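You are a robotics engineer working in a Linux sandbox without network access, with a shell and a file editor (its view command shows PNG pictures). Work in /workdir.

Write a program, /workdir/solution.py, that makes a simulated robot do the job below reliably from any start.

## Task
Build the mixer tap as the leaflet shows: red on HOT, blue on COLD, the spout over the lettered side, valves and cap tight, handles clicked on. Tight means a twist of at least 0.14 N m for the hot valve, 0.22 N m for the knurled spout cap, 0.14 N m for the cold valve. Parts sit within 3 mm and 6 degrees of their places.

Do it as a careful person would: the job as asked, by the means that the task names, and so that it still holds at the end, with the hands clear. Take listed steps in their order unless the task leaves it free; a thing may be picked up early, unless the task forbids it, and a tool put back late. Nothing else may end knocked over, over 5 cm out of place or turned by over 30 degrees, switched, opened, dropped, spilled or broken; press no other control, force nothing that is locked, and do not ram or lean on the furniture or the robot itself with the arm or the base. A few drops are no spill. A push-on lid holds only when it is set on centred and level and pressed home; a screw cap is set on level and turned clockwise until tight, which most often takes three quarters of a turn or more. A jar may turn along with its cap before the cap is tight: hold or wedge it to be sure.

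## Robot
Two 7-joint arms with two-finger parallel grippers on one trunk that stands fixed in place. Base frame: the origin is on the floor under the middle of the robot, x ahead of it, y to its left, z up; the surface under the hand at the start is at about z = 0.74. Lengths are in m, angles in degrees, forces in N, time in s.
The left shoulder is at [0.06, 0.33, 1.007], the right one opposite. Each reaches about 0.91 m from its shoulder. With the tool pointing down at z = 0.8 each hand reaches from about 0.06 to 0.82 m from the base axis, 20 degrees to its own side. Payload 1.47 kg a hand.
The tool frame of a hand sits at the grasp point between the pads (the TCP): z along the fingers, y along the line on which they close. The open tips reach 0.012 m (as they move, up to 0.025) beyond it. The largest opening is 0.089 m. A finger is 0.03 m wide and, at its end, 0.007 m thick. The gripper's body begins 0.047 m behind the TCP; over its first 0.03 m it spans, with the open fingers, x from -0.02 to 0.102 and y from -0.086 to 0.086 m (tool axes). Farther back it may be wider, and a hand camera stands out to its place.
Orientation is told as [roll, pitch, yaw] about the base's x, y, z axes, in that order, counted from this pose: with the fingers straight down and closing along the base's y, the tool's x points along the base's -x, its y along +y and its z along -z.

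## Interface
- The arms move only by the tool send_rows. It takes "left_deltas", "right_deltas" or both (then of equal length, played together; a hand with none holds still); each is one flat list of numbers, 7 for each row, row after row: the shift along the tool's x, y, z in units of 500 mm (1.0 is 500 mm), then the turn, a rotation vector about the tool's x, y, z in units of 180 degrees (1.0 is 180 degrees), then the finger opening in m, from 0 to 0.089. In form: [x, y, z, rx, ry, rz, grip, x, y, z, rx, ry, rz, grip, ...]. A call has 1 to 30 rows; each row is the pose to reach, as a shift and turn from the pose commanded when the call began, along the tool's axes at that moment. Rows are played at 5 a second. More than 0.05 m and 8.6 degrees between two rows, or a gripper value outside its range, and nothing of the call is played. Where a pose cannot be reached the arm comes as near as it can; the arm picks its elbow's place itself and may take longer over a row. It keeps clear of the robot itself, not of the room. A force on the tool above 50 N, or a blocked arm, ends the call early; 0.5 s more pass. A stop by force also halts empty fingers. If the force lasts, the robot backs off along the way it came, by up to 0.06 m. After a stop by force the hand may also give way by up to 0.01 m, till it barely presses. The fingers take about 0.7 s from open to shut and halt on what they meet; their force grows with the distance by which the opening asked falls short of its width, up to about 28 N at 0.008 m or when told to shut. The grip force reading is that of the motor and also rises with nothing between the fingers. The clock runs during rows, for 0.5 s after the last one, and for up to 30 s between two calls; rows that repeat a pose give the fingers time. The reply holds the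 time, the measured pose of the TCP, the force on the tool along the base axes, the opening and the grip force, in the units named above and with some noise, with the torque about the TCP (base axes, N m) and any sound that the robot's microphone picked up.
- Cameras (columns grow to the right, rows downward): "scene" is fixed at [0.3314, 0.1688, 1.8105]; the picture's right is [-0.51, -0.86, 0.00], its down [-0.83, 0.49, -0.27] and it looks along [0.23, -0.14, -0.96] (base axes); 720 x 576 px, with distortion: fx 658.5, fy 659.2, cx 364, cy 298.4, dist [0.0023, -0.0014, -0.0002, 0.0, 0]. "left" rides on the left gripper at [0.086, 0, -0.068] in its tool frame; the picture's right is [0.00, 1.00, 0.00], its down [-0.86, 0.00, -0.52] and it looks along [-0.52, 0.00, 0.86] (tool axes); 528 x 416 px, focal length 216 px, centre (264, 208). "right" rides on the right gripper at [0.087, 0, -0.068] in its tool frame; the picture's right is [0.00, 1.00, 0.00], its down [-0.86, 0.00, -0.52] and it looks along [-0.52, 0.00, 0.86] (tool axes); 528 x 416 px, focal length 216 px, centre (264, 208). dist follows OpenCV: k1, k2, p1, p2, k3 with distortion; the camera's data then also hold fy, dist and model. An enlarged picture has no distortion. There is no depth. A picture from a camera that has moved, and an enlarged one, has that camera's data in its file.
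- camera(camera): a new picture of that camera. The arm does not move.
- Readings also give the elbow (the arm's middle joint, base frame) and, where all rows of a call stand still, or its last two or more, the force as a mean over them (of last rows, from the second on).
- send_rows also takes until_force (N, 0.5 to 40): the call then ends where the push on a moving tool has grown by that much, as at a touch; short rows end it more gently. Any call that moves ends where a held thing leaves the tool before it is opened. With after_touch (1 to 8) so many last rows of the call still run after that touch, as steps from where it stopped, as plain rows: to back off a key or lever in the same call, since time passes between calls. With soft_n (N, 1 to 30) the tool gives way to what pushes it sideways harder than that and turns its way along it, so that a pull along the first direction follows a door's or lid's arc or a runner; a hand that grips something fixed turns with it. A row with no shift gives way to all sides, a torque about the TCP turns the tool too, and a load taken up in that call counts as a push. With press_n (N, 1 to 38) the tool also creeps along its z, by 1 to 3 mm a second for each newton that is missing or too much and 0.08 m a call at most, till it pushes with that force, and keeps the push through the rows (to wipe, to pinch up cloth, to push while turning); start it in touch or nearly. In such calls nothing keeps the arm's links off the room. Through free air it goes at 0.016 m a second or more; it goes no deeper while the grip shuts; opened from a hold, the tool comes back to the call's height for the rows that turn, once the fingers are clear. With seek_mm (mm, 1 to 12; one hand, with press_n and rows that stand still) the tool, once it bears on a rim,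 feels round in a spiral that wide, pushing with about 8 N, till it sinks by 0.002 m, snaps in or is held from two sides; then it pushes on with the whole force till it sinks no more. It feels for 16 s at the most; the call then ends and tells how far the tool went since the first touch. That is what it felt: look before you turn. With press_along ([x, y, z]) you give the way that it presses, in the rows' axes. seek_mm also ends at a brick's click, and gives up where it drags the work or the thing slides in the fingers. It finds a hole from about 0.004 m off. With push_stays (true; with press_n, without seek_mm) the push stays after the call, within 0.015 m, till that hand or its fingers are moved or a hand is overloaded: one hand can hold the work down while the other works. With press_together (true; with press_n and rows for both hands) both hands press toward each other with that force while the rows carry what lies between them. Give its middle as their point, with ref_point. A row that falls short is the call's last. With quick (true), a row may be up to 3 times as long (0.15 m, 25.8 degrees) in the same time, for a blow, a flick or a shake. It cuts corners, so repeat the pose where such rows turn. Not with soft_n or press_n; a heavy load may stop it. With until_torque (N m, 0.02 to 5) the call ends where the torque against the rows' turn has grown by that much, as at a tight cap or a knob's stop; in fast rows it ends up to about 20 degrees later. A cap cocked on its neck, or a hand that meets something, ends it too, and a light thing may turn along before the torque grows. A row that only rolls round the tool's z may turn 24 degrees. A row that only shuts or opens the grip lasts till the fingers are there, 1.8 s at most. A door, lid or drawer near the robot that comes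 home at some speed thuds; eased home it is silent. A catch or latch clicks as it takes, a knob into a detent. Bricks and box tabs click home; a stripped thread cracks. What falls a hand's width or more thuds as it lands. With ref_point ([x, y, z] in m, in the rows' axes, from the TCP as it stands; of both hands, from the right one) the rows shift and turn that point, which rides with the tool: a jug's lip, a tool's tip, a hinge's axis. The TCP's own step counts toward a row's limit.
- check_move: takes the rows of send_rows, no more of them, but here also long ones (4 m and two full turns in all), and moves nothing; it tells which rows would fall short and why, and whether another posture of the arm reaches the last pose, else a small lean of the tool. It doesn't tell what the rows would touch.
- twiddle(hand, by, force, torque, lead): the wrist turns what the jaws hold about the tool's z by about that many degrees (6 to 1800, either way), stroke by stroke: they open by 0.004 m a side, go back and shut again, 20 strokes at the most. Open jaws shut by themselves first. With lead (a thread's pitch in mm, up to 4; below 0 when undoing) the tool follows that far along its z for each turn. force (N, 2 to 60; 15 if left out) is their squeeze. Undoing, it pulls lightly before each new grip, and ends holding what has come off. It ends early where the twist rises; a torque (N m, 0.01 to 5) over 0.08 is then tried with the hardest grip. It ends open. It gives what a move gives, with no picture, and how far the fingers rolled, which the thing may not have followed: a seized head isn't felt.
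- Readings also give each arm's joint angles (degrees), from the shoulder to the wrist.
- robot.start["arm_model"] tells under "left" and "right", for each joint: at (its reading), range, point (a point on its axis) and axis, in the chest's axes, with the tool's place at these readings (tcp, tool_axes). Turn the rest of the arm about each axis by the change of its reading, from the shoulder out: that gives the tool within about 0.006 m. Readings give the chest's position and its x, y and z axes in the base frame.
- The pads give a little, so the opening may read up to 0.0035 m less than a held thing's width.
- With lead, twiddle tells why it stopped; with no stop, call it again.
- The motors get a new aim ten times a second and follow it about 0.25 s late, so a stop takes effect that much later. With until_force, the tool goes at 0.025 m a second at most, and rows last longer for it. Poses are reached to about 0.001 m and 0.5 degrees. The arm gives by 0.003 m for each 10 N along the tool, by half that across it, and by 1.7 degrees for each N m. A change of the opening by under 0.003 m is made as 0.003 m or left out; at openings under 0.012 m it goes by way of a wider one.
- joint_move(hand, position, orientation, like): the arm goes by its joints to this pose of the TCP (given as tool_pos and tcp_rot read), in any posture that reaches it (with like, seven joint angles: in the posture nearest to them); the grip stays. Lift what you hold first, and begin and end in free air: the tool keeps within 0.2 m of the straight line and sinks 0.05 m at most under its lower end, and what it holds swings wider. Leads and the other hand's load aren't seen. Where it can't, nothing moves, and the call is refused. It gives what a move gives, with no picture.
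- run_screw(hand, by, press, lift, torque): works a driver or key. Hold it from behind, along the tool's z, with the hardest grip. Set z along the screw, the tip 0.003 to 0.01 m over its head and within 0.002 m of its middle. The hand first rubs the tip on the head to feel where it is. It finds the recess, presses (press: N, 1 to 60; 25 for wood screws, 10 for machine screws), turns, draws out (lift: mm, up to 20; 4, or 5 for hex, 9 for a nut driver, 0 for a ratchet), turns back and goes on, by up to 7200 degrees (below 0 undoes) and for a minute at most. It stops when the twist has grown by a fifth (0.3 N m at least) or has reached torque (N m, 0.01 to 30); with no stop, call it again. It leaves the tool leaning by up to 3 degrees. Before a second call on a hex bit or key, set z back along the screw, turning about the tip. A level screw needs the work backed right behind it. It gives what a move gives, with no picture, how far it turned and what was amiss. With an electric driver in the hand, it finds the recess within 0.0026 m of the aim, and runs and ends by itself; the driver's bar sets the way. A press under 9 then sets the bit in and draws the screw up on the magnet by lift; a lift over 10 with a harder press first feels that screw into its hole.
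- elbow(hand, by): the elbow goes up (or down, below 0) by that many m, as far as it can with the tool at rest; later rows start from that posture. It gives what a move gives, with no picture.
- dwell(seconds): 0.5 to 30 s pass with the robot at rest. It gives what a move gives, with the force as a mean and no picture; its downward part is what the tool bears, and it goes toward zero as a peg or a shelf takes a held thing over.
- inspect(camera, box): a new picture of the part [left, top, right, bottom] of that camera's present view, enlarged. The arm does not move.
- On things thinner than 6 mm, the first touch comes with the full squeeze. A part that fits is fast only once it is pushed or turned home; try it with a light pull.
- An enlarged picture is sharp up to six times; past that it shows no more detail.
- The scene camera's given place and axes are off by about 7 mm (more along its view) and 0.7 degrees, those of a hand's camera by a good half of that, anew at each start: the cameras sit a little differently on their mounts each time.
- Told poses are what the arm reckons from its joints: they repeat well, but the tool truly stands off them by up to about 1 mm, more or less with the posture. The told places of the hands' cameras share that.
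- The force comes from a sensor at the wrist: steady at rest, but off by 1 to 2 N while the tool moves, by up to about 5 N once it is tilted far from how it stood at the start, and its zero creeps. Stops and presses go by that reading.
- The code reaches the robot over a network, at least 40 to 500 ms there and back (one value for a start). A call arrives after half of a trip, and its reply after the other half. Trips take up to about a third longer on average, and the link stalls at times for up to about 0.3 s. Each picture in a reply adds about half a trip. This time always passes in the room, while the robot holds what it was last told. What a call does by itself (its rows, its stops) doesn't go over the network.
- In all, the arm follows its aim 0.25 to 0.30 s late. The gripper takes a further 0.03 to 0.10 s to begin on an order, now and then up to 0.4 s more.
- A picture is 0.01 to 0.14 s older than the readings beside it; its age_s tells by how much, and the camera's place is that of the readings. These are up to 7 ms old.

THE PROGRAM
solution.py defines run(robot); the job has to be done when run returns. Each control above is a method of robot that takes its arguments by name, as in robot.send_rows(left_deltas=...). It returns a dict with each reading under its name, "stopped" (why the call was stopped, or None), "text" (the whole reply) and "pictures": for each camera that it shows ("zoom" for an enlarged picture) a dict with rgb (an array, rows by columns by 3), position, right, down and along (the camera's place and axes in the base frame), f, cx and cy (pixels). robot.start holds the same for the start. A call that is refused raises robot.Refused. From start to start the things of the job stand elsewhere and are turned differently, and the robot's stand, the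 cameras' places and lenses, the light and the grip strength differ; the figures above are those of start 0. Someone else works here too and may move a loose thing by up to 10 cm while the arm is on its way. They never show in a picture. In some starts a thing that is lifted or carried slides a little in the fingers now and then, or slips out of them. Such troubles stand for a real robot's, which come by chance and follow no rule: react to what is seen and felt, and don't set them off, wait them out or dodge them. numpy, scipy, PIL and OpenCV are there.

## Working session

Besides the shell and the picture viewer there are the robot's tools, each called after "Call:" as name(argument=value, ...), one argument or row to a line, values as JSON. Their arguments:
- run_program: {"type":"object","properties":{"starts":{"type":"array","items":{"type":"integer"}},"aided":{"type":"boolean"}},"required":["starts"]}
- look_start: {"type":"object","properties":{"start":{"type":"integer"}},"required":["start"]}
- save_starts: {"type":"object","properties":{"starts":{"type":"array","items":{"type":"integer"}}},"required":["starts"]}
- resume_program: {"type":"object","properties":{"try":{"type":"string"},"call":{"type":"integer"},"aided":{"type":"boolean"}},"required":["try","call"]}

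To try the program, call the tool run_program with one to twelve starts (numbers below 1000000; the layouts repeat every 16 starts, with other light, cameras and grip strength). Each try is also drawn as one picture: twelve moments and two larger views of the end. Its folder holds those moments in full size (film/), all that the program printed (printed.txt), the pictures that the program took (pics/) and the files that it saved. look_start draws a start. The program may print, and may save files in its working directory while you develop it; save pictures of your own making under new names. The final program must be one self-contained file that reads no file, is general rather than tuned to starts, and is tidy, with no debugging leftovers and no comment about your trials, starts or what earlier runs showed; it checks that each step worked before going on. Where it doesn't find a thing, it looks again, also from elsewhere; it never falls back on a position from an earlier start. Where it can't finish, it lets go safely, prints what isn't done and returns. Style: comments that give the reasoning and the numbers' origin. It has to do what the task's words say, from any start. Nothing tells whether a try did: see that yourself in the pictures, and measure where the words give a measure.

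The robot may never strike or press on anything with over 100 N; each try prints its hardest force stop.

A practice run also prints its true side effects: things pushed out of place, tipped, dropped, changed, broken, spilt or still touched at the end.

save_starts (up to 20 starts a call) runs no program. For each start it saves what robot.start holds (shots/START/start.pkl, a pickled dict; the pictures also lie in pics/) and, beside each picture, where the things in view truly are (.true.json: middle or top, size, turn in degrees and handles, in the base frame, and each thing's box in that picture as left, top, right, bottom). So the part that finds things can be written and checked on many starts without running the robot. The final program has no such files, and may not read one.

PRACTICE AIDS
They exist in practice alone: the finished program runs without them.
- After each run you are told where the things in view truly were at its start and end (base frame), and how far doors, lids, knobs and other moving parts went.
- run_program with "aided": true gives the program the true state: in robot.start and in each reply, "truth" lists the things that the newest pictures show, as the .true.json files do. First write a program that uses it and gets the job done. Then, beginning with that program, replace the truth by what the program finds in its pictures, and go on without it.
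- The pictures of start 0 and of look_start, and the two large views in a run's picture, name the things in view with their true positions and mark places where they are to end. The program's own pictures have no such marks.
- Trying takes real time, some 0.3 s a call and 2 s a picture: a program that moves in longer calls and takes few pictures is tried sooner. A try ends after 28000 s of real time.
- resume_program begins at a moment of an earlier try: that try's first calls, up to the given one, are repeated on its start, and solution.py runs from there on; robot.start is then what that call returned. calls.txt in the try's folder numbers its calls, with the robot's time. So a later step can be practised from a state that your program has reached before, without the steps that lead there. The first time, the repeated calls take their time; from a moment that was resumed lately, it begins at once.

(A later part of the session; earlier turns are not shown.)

View /workdir/runs/002_start0/pics/001_zoom.png

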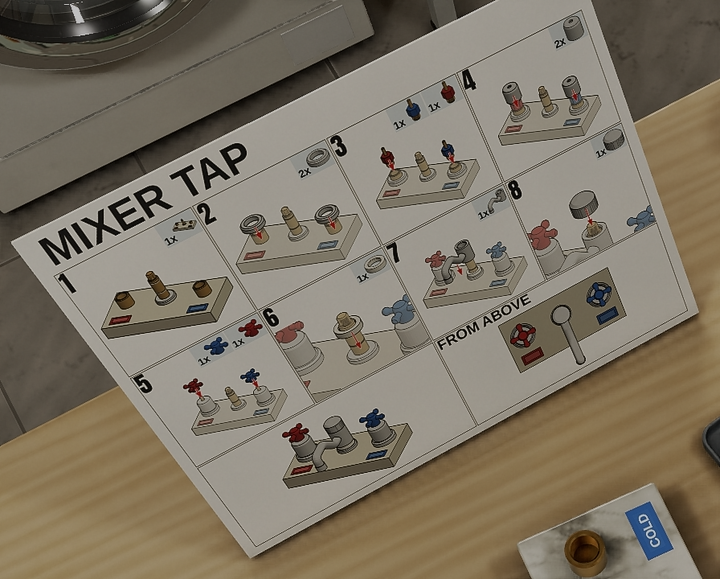

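View /workdir/runs/002_start0/pics/003_zoom.png

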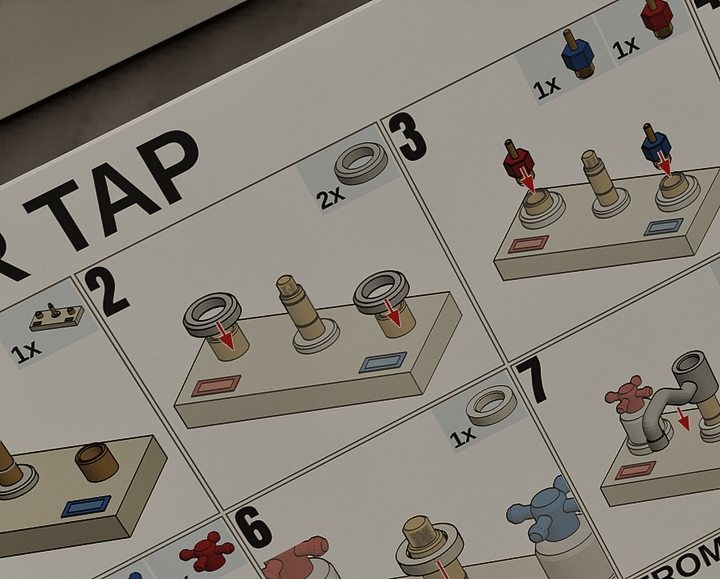

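View /workdir/runs/002_start0/pics/004_zoom.png

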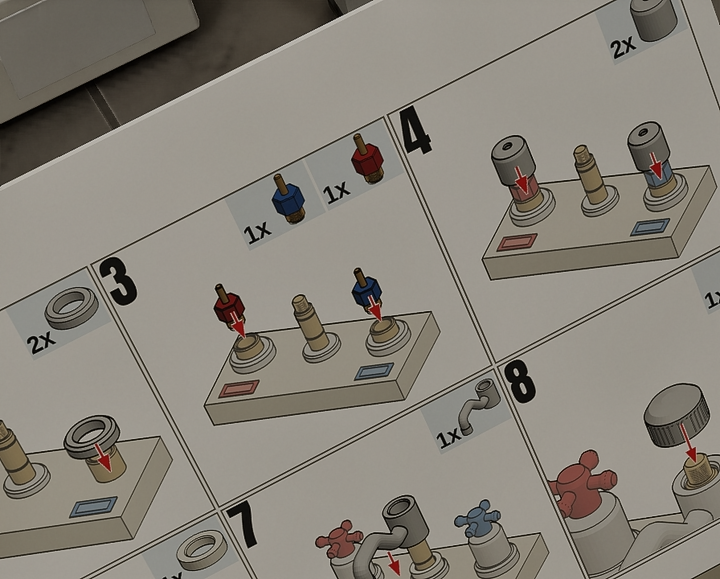

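View /workdir/runs/002_start0/pics/006_zoom.png

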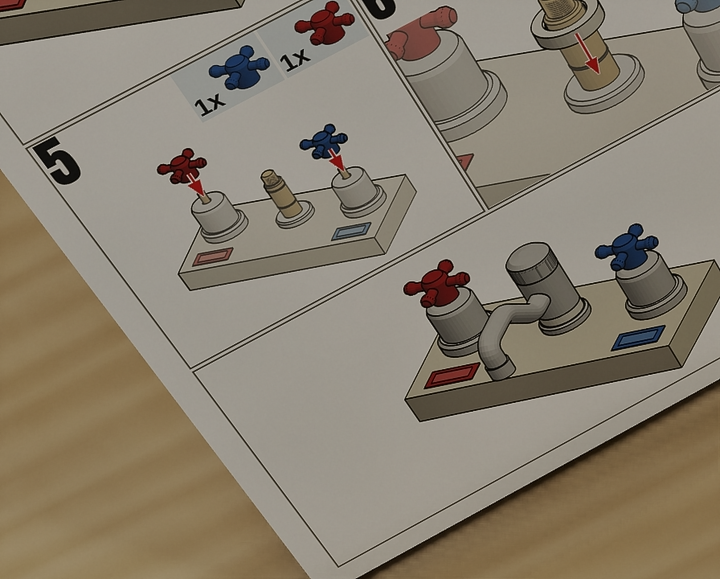

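View /workdir/runs/002_start0/pics/008_zoom.png

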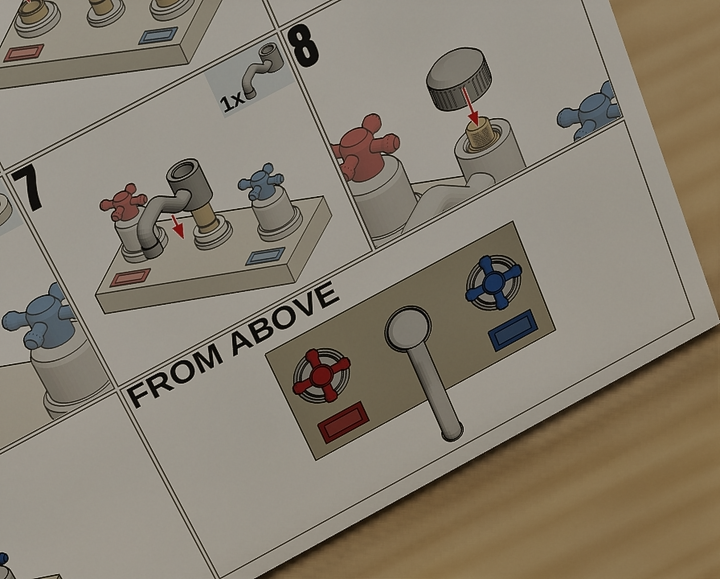

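View /workdir/runs/002_start0/pics/009_zoom.png

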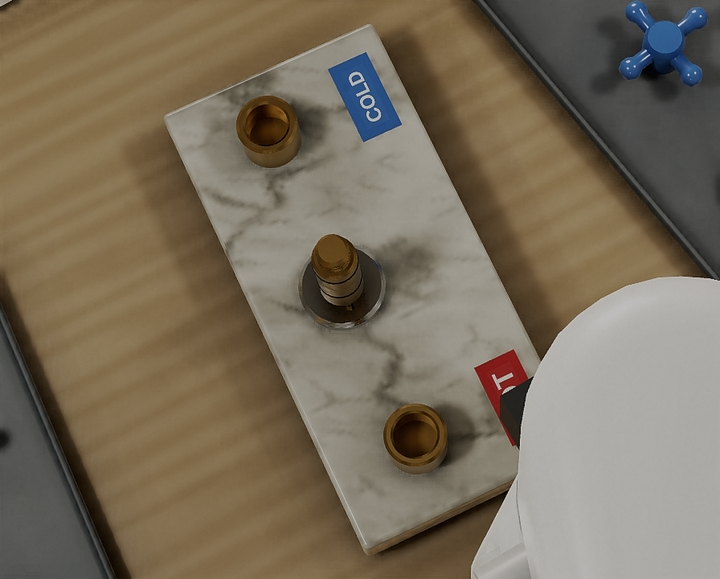

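View /workdir/runs/002_start0/pics/010_zoom.png

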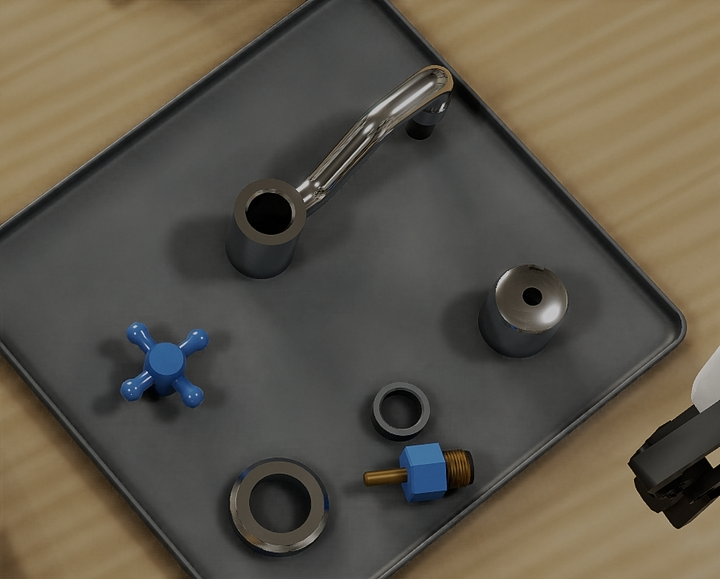

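View /workdir/runs/002_start0/pics/011_zoom.png

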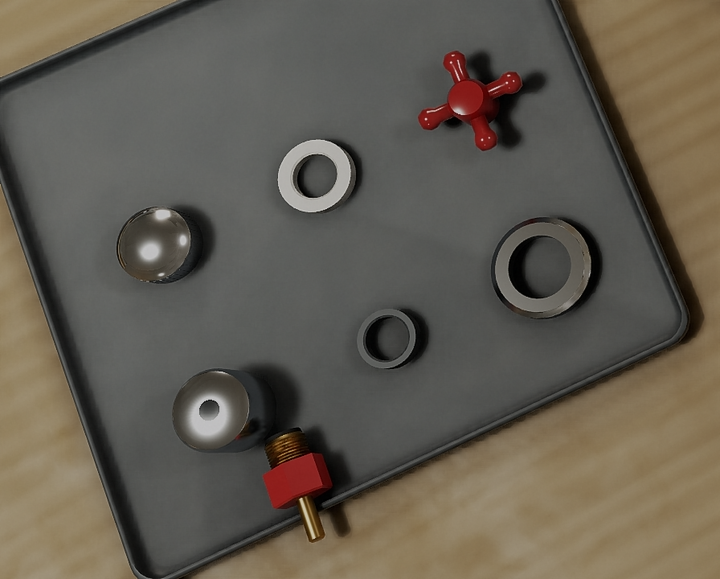

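```bash
cd /workdir; cat > show_truth.py <<'E'
import json,sys
for s in map(int,sys.argv[1:]):
    T={}
    print('== start',s)
    seen=set()
    for c in ('scene','left','right'):
        for t in json.load(open(f'shots/{s}/pics/000_{c}.true.json'))['things']:
            k=(t['name'],tuple(t['centre']))
            if k in seen: continue
            seen.add(k)
            print('  %-22s'%t['name'],t['centre'],t['size'],t['yaw'],t['tilt'],t['foot_top_z'], [k for k in t if k not in('name','centre','size','yaw','tilt','foot_top_z','box')] or '')
E
python3 show_truth.py 1 2 3 4 5 6 7 8 9 10 11 12 13 14 15 | cut -c1-130
python3 - <<'E'
from PIL import Image
for k in range(4):
    W=Image.new('RGB',(1440,1152))
    for i in range(4):
        W.paste(Image.open(f'shots/{k*4+i}/pics/000_scene.png'),((i%2)*720,(i//2)*576))
    W.save(f'/workdir/pics/m{k}.png')
E
```

```text
== start 1
  marble tap deck        [0.634, 0.2, 0.794] [0.25, 0.12, 0.108] -83.0 0 [0.74, 0.848] 
  chrome base ring       [0.58, 0.422, 0.75] [0.052, 0.052, 0.012] -90.0 0 [0.744, 0.756] 
  chrome shroud          [0.488, 0.598, 0.758] [0.041, 0.041, 0.036] 157.0 0 [0.74, 0.776] 
  chrome base ring       [0.58, -0.022, 0.75] [0.052, 0.052, 0.012] -90.0 0 [0.744, 0.756] 
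  chrome shroud          [0.58, -0.192, 0.762] [0.041, 0.041, 0.036] -90.0 0 [0.744, 0.78] 
  white glide ring       [0.675, 0.512, 0.748] [0.038, 0.038, 0.009] -90.0 0 [0.744, 0.753] 
  swan neck spout        [0.7, -0.167, 0.779] [0.038, 0.148, 0.071] 0.0 0 [0.744, 0.815] 
  hot valve              [0.582, 0.555, 0.757] [0.03, 0.026, 0.056] 124.0 90 [0.744, 0.77] 
  hot cross handle       [0.675, 0.422, 0.758] [0.056, 0.056, 0.028] -90.0 0 [0.744, 0.772] 
  cold valve             [0.384, -0.055, 0.753] [0.03, 0.026, 0.056] -31.0 90 [0.74, 0.766] 
  cold cross handle      [0.675, -0.022, 0.758] [0.056, 0.056, 0.028] -90.0 0 [0.744, 0.772] 
  knurled spout cap      [0.675, 0.597, 0.755] [0.038, 0.038, 0.023] -90.0 0 [0.744, 0.767] 
  second tap tray        [0.655, -0.112, 0.753] [0.3, 0.28, 0.026] -90.0 0 [0.74, 0.766] 
== start 2
  marble tap deck        [0.615, 0.229, 0.794] [0.25, 0.12, 0.108] -15.0 0 [0.74, 0.848] 
  chrome base ring       [0.577, 0.415, 0.75] [0.052, 0.052, 0.012] -85.0 0 [0.744, 0.756] 
  chrome shroud          [0.544, 0.573, 0.762] [0.041, 0.041, 0.036] -95.0 0 [0.744, 0.78] 
  chrome base ring       [0.568, -0.014, 0.75] [0.052, 0.052, 0.012] -96.0 0 [0.744, 0.756] 
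  chrome shroud          [0.551, -0.183, 0.762] [0.041, 0.041, 0.036] -96.0 0 [0.744, 0.78] 
  white glide ring       [0.664, 0.513, 0.748] [0.038, 0.038, 0.009] -85.0 0 [0.744, 0.753] 
  swan neck spout        [0.673, -0.17, 0.779] [0.038, 0.148, 0.071] -6.0 0 [0.744, 0.815] 
  hot valve              [0.542, 0.497, 0.757] [0.03, 0.026, 0.056] 22.0 89 [0.744, 0.771] 
  hot cross handle       [0.672, 0.423, 0.758] [0.056, 0.056, 0.028] -85.0 0 [0.744, 0.772] 
  cold valve             [0.539, -0.079, 0.758] [0.03, 0.026, 0.056] -62.0 90 [0.743, 0.772] 
  cold cross handle      [0.662, -0.023, 0.758] [0.056, 0.056, 0.028] -96.0 0 [0.744, 0.772] 
  knurled spout cap      [0.657, 0.598, 0.755] [0.038, 0.038, 0.023] -85.0 0 [0.744, 0.767] 
  second tap tray        [0.634, -0.111, 0.753] [0.3, 0.28, 0.026] -96.0 0 [0.74, 0.766] 
== start 3
  marble tap deck        [0.633, 0.215, 0.794] [0.25, 0.12, 0.108] 177.0 0 [0.74, 0.848] 
  chrome base ring       [0.53, 0.372, 0.75] [0.052, 0.052, 0.012] -90.0 0 [0.744, 0.756] 
  chrome shroud          [0.507, 0.575, 0.762] [0.041, 0.041, 0.036] -72.0 0 [0.744, 0.78] 
  chrome base ring       [0.511, -0.071, 0.75] [0.052, 0.052, 0.012] -92.0 0 [0.744, 0.756] 
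  chrome shroud          [0.506, -0.241, 0.762] [0.041, 0.041, 0.036] -92.0 0 [0.744, 0.78] 
  white glide ring       [0.625, 0.462, 0.748] [0.038, 0.038, 0.009] -90.0 0 [0.744, 0.753] 
  swan neck spout        [0.627, -0.22, 0.779] [0.038, 0.148, 0.071] -2.0 0 [0.744, 0.815] 
  hot valve              [0.411, 0.419, 0.753] [0.03, 0.026, 0.056] -33.0 90 [0.74, 0.766] 
  hot cross handle       [0.625, 0.372, 0.758] [0.056, 0.056, 0.028] -90.0 0 [0.744, 0.772] 
  cold valve             [0.434, -0.12, 0.756] [0.03, 0.026, 0.056] 74.0 77 [0.736, 0.775] 
  cold cross handle      [0.606, -0.074, 0.758] [0.056, 0.056, 0.028] -92.0 0 [0.744, 0.772] 
  knurled spout cap      [0.625, 0.547, 0.755] [0.038, 0.038, 0.023] -90.0 0 [0.744, 0.767] 
  second tap tray        [0.583, -0.164, 0.753] [0.3, 0.28, 0.026] -92.0 0 [0.74, 0.766] 
== start 4
  marble tap deck        [0.688, 0.168, 0.794] [0.25, 0.12, 0.108] 151.0 0 [0.74, 0.848] 
  chrome base ring       [0.63, 0.422, 0.75] [0.052, 0.052, 0.012] -90.0 0 [0.744, 0.756] 
  chrome shroud          [0.601, 0.579, 0.762] [0.041, 0.041, 0.036] -102.0 0 [0.744, 0.78] 
  chrome base ring       [0.63, -0.022, 0.75] [0.052, 0.052, 0.012] -90.0 0 [0.744, 0.756] 
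  chrome shroud          [0.63, -0.192, 0.762] [0.041, 0.041, 0.036] -90.0 0 [0.744, 0.78] 
  white glide ring       [0.725, 0.512, 0.748] [0.038, 0.038, 0.009] -90.0 0 [0.744, 0.753] 
  swan neck spout        [0.75, -0.167, 0.779] [0.038, 0.148, 0.071] 0.0 0 [0.744, 0.815] 
  hot valve              [0.443, 0.436, 0.753] [0.03, 0.026, 0.056] 84.0 90 [0.74, 0.766] 
  hot cross handle       [0.725, 0.422, 0.758] [0.056, 0.056, 0.028] -90.0 0 [0.744, 0.772] 
  cold valve             [0.628, -0.137, 0.757] [0.03, 0.026, 0.056] 97.0 90 [0.744, 0.77] 
  cold cross handle      [0.725, -0.022, 0.758] [0.056, 0.056, 0.028] -90.0 0 [0.744, 0.772] 
  knurled spout cap      [0.725, 0.597, 0.755] [0.038, 0.038, 0.023] -90.0 0 [0.744, 0.767] 
  second tap tray        [0.705, -0.112, 0.753] [0.3, 0.28, 0.026] -90.0 0 [0.74, 0.766] 
== start 5
  marble tap deck        [0.624, 0.162, 0.794] [0.25, 0.12, 0.108] -178.0 0 [0.74, 0.848] 
  chrome base ring       [0.58, 0.322, 0.75] [0.052, 0.052, 0.012] -90.0 0 [0.744, 0.756] 
  chrome shroud          [0.485, 0.367, 0.758] [0.041, 0.041, 0.036] -160.0 0 [0.74, 0.776] 
  chrome base ring       [0.565, -0.118, 0.75] [0.052, 0.052, 0.012] -98.0 0 [0.744, 0.756] 
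  chrome shroud          [0.54, -0.287, 0.762] [0.041, 0.041, 0.036] -98.0 0 [0.744, 0.78] 
  white glide ring       [0.675, 0.412, 0.748] [0.038, 0.038, 0.009] -90.0 0 [0.744, 0.753] 
  swan neck spout        [0.663, -0.279, 0.779] [0.038, 0.148, 0.071] -8.0 0 [0.744, 0.815] 
  hot valve              [0.475, 0.45, 0.753] [0.03, 0.026, 0.056] -31.0 90 [0.74, 0.766] 
  hot cross handle       [0.675, 0.322, 0.758] [0.056, 0.056, 0.028] -90.0 0 [0.744, 0.772] 
  cold valve             [0.521, -0.186, 0.757] [0.03, 0.026, 0.056] -68.0 90 [0.744, 0.77] 
  cold cross handle      [0.659, -0.132, 0.758] [0.056, 0.056, 0.028] -98.0 0 [0.744, 0.772] 
  knurled spout cap      [0.675, 0.497, 0.755] [0.038, 0.038, 0.023] -90.0 0 [0.744, 0.767] 
  second tap tray        [0.626, -0.219, 0.753] [0.3, 0.28, 0.026] -98.0 0 [0.74, 0.766] 
== start 6
  marble tap deck        [0.692, 0.2, 0.794] [0.25, 0.12, 0.108] -107.0 0 [0.74, 0.848] 
  chrome base ring       [0.557, 0.433, 0.75] [0.052, 0.052, 0.012] -95.0 0 [0.744, 0.756] 
  chrome shroud          [0.573, 0.602, 0.762] [0.041, 0.041, 0.036] -95.0 0 [0.744, 0.78] 
  chrome base ring       [0.58, -0.022, 0.75] [0.052, 0.052, 0.012] -90.0 0 [0.744, 0.756] 
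  chrome shroud          [0.58, -0.192, 0.762] [0.041, 0.041, 0.036] -90.0 0 [0.744, 0.78] 
  white glide ring       [0.66, 0.514, 0.748] [0.038, 0.038, 0.009] -95.0 0 [0.744, 0.753] 
  swan neck spout        [0.7, -0.167, 0.779] [0.038, 0.148, 0.071] 0.0 0 [0.744, 0.815] 
  hot valve              [0.486, 0.478, 0.756] [0.03, 0.026, 0.056] 70.0 77 [0.737, 0.775] 
  hot cross handle       [0.652, 0.425, 0.758] [0.056, 0.056, 0.028] -95.0 0 [0.744, 0.772] 
  cold valve             [0.451, -0.034, 0.753] [0.03, 0.026, 0.056] 149.0 90 [0.74, 0.766] 
  cold cross handle      [0.675, -0.022, 0.758] [0.056, 0.056, 0.028] -90.0 0 [0.744, 0.772] 
  knurled spout cap      [0.668, 0.599, 0.755] [0.038, 0.038, 0.023] -95.0 0 [0.744, 0.767] 
== start 7
  marble tap deck        [0.597, 0.205, 0.794] [0.25, 0.12, 0.108] 53.0 0 [0.74, 0.848] 
  chrome base ring       [0.58, 0.422, 0.75] [0.052, 0.052, 0.012] -90.0 0 [0.744, 0.756] 
  chrome shroud          [0.39, 0.437, 0.758] [0.041, 0.041, 0.036] -34.0 0 [0.74, 0.776] 
  chrome base ring       [0.58, -0.022, 0.75] [0.052, 0.052, 0.012] -90.0 0 [0.744, 0.756] 
  chrome shroud          [0.58, -0.192, 0.762] [0.041, 0.041, 0.036] -90.0 0 [0.744, 0.78] 
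  white glide ring       [0.675, 0.512, 0.748] [0.038, 0.038, 0.009] -90.0 0 [0.744, 0.753] 
  swan neck spout        [0.7, -0.167, 0.779] [0.038, 0.148, 0.071] 0.0 0 [0.744, 0.815] 
  hot valve              [0.38, 0.552, 0.753] [0.03, 0.026, 0.056] -67.0 90 [0.74, 0.766] 
  hot cross handle       [0.675, 0.422, 0.758] [0.056, 0.056, 0.028] -90.0 0 [0.744, 0.772] 
  cold valve             [0.452, -0.048, 0.753] [0.03, 0.026, 0.056] -19.0 90 [0.74, 0.766] 
  cold cross handle      [0.675, -0.022, 0.758] [0.056, 0.056, 0.028] -90.0 0 [0.744, 0.772] 
  knurled spout cap      [0.675, 0.597, 0.755] [0.038, 0.038, 0.023] -90.0 0 [0.744, 0.767] 
  second tap tray        [0.655, -0.112, 0.753] [0.3, 0.28, 0.026] -90.0 0 [0.74, 0.766] 
== start 8
  marble tap deck        [0.553, 0.089, 0.794] [0.25, 0.12, 0.108] 17.0 0 [0.74, 0.848] 
  chrome base ring       [0.53, 0.322, 0.75] [0.052, 0.052, 0.012] -90.0 0 [0.744, 0.756] 
  chrome shroud          [0.516, 0.51, 0.762] [0.041, 0.041, 0.036] 0.0 0 [0.744, 0.78] 
  chrome base ring       [0.53, -0.122, 0.75] [0.052, 0.052, 0.012] -90.0 0 [0.744, 0.756] 
  chrome shroud          [0.53, -0.292, 0.762] [0.041, 0.041, 0.036] -90.0 0 [0.744, 0.78] 
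  white glide ring       [0.625, 0.412, 0.748] [0.038, 0.038, 0.009] -90.0 0 [0.744, 0.753] 
  swan neck spout        [0.65, -0.267, 0.779] [0.038, 0.148, 0.071] 0.0 0 [0.744, 0.815] 
  hot valve              [0.525, 0.45, 0.757] [0.03, 0.026, 0.056] -47.0 90 [0.744, 0.77] 
  hot cross handle       [0.625, 0.322, 0.758] [0.056, 0.056, 0.028] -90.0 0 [0.744, 0.772] 
  cold valve             [0.426, -0.145, 0.753] [0.03, 0.026, 0.056] -174.0 90 [0.74, 0.766] 
  cold cross handle      [0.625, -0.122, 0.758] [0.056, 0.056, 0.028] -90.0 0 [0.744, 0.772] 
  knurled spout cap      [0.625, 0.497, 0.755] [0.038, 0.038, 0.023] -90.0 0 [0.744, 0.767] 
  second tap tray        [0.605, -0.212, 0.753] [0.3, 0.28, 0.026] -90.0 0 [0.74, 0.766] 
== start 9
  marble tap deck        [0.581, 0.195, 0.794] [0.25, 0.12, 0.108] -38.0 0 [0.74, 0.848] 
  chrome base ring       [0.566, 0.433, 0.75] [0.052, 0.052, 0.012] -96.0 0 [0.744, 0.756] 
  chrome shroud          [0.552, 0.645, 0.762] [0.041, 0.041, 0.036] 63.0 0 [0.744, 0.78] 
  chrome base ring       [0.57, -0.027, 0.75] [0.052, 0.052, 0.012] -91.0 0 [0.744, 0.756] 
  chrome shroud          [0.569, -0.197, 0.762] [0.041, 0.041, 0.036] -91.0 0 [0.744, 0.78] 
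  white glide ring       [0.67, 0.513, 0.748] [0.038, 0.038, 0.009] -96.0 0 [0.744, 0.753] 
  swan neck spout        [0.689, -0.173, 0.779] [0.038, 0.148, 0.071] -1.0 0 [0.744, 0.815] 
  hot valve              [0.487, 0.452, 0.753] [0.03, 0.026, 0.056] -9.0 90 [0.74, 0.766] 
  hot cross handle       [0.661, 0.423, 0.758] [0.056, 0.056, 0.028] -96.0 0 [0.744, 0.772] 
  cold valve             [0.496, -0.052, 0.756] [0.03, 0.026, 0.056] 80.0 77 [0.737, 0.775] 
  cold cross handle      [0.665, -0.028, 0.758] [0.056, 0.056, 0.028] -91.0 0 [0.744, 0.772] 
  knurled spout cap      [0.678, 0.597, 0.755] [0.038, 0.038, 0.023] -96.0 0 [0.744, 0.767] 
  second tap tray        [0.645, -0.117, 0.753] [0.3, 0.28, 0.026] -91.0 0 [0.74, 0.766] 
== start 10
  marble tap deck        [0.635, 0.104, 0.794] [0.25, 0.12, 0.108] 8.0 0 [0.74, 0.848] 
  chrome base ring       [0.518, 0.312, 0.75] [0.052, 0.052, 0.012] -101.0 0 [0.744, 0.756] 
  chrome shroud          [0.533, 0.527, 0.762] [0.041, 0.041, 0.036] 1.0 0 [0.744, 0.78] 
  chrome base ring       [0.58, -0.122, 0.75] [0.052, 0.052, 0.012] -90.0 0 [0.744, 0.756] 
  chrome shroud          [0.58, -0.292, 0.762] [0.041, 0.041, 0.036] -90.0 0 [0.744, 0.78] 
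  white glide ring       [0.628, 0.383, 0.748] [0.038, 0.038, 0.009] -101.0 0 [0.744, 0.753] 
  swan neck spout        [0.7, -0.267, 0.779] [0.038, 0.148, 0.071] 0.0 0 [0.744, 0.815] 
  hot valve              [0.515, 0.423, 0.757] [0.03, 0.026, 0.056] 136.0 90 [0.744, 0.77] 
  hot cross handle       [0.611, 0.294, 0.758] [0.056, 0.056, 0.028] -101.0 0 [0.744, 0.772] 
  cold valve             [0.447, -0.165, 0.753] [0.03, 0.026, 0.056] -14.0 90 [0.74, 0.766] 
  cold cross handle      [0.675, -0.122, 0.758] [0.056, 0.056, 0.028] -90.0 0 [0.744, 0.772] 
  knurled spout cap      [0.644, 0.466, 0.755] [0.038, 0.038, 0.023] -101.0 0 [0.744, 0.767] 
  second tap tray        [0.655, -0.212, 0.753] [0.3, 0.28, 0.026] -90.0 0 [0.74, 0.766] 
== start 11
  marble tap deck        [0.656, 0.234, 0.794] [0.25, 0.12, 0.108] -158.0 0 [0.74, 0.848] 
  chrome base ring       [0.58, 0.422, 0.75] [0.052, 0.052, 0.012] -90.0 0 [0.744, 0.756] 
  chrome shroud          [0.364, 0.474, 0.758] [0.041, 0.041, 0.036] -113.0 0 [0.74, 0.776] 
  chrome base ring       [0.58, -0.022, 0.75] [0.052, 0.052, 0.012] -90.0 0 [0.744, 0.756] 
  chrome shroud          [0.58, -0.192, 0.762] [0.041, 0.041, 0.036] -90.0 0 [0.744, 0.78] 
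  white glide ring       [0.675, 0.512, 0.748] [0.038, 0.038, 0.009] -90.0 0 [0.744, 0.753] 
  swan neck spout        [0.7, -0.167, 0.779] [0.038, 0.148, 0.071] 0.0 0 [0.744, 0.815] 
  hot valve              [0.552, 0.597, 0.757] [0.03, 0.026, 0.056] 50.0 90 [0.744, 0.77] 
  hot cross handle       [0.675, 0.422, 0.758] [0.056, 0.056, 0.028] -90.0 0 [0.744, 0.772] 
  cold valve             [0.451, -0.05, 0.753] [0.03, 0.026, 0.056] 174.0 90 [0.74, 0.766] 
  cold cross handle      [0.675, -0.022, 0.758] [0.056, 0.056, 0.028] -90.0 0 [0.744, 0.772] 
  knurled spout cap      [0.675, 0.597, 0.755] [0.038, 0.038, 0.023] -90.0 0 [0.744, 0.767] 
  second tap tray        [0.655, -0.112, 0.753] [0.3, 0.28, 0.026] -90.0 0 [0.74, 0.766] 
== start 12
  marble tap deck        [0.609, 0.167, 0.794] [0.25, 0.12, 0.108] -175.0 0 [0.74, 0.848] 
  chrome base ring       [0.524, 0.369, 0.75] [0.052, 0.052, 0.012] -89.0 0 [0.744, 0.756] 
  chrome shroud          [0.435, 0.557, 0.758] [0.041, 0.041, 0.036] 4.0 0 [0.74, 0.776] 
  chrome base ring       [0.53, -0.072, 0.75] [0.052, 0.052, 0.012] -90.0 0 [0.744, 0.756] 
  chrome shroud          [0.53, -0.242, 0.762] [0.041, 0.041, 0.036] -90.0 0 [0.744, 0.78] 
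  white glide ring       [0.618, 0.46, 0.748] [0.038, 0.038, 0.009] -89.0 0 [0.744, 0.753] 
  swan neck spout        [0.65, -0.217, 0.779] [0.038, 0.148, 0.071] 0.0 0 [0.744, 0.815] 
  hot valve              [0.499, 0.547, 0.757] [0.03, 0.026, 0.056] -176.0 90 [0.744, 0.77] 
  hot cross handle       [0.619, 0.37, 0.758] [0.056, 0.056, 0.028] -89.0 0 [0.744, 0.772] 
  cold valve             [0.406, -0.152, 0.753] [0.03, 0.026, 0.056] 22.0 90 [0.74, 0.766] 
  cold cross handle      [0.625, -0.072, 0.758] [0.056, 0.056, 0.028] -90.0 0 [0.744, 0.772] 
  knurled spout cap      [0.616, 0.545, 0.755] [0.038, 0.038, 0.023] -89.0 0 [0.744, 0.767] 
  first tap tray         [0.598, 0.46, 0.747] [0.3, 0.28, 0.014] -89.0 0 [0.74, 0.754] 
  second tap tray        [0.605, -0.162, 0.753] [0.3, 0.28, 0.026] -90.0 0 [0.74, 0.766] 
  mixer tap leaflet      [0.866, 0.202, 0.873] [0.42, 0.193, 0.265] -91.0 0 [0.74, 1.005] 
== start 13
  marble tap deck        [0.594, 0.152, 0.794] [0.25, 0.12, 0.108] -95.0 0 [0.74, 0.848] 
  chrome base ring       [0.53, 0.372, 0.75] [0.052, 0.052, 0.012] -90.0 0 [0.744, 0.756] 
  chrome shroud          [0.395, 0.392, 0.758] [0.041, 0.041, 0.036] 170.0 0 [0.74, 0.776] 
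  chrome base ring       [0.53, -0.072, 0.75] [0.052, 0.052, 0.012] -90.0 0 [0.744, 0.756] 
  chrome shroud          [0.53, -0.242, 0.762] [0.041, 0.041, 0.036] -90.0 0 [0.744, 0.78] 
  white glide ring       [0.625, 0.462, 0.748] [0.038, 0.038, 0.009] -90.0 0 [0.744, 0.753] 
  swan neck spout        [0.65, -0.217, 0.779] [0.038, 0.148, 0.071] 0.0 0 [0.744, 0.815] 
  hot valve              [0.49, 0.557, 0.757] [0.03, 0.026, 0.056] 167.0 90 [0.744, 0.77] 
  hot cross handle       [0.625, 0.372, 0.758] [0.056, 0.056, 0.028] -90.0 0 [0.744, 0.772] 
  cold valve             [0.454, -0.182, 0.756] [0.03, 0.026, 0.056] 69.0 78 [0.737, 0.775] 
  cold cross handle      [0.625, -0.072, 0.758] [0.056, 0.056, 0.028] -90.0 0 [0.744, 0.772] 
  knurled spout cap      [0.625, 0.547, 0.755] [0.038, 0.038, 0.023] -90.0 0 [0.744, 0.767] 
  second tap tray        [0.605, -0.162, 0.753] [0.3, 0.28, 0.026] -90.0 0 [0.74, 0.766] 
  first tap tray         [0.605, 0.462, 0.747] [0.3, 0.28, 0.014] -90.0 0 [0.74, 0.754] Traceback (most recent call last):
  File "/workdir/show_truth.py", line 11, in <module>
    print('  %-22s'%t['name'],t['centre'],t['size'],t['yaw'],t['tilt'],t['foot_top_z'], [k for k in t if k not in('name','centre','size','yaw','tilt','foot_top_z','box')] or '')
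                                          ~^^^^^^^^
KeyError: 'size'
```

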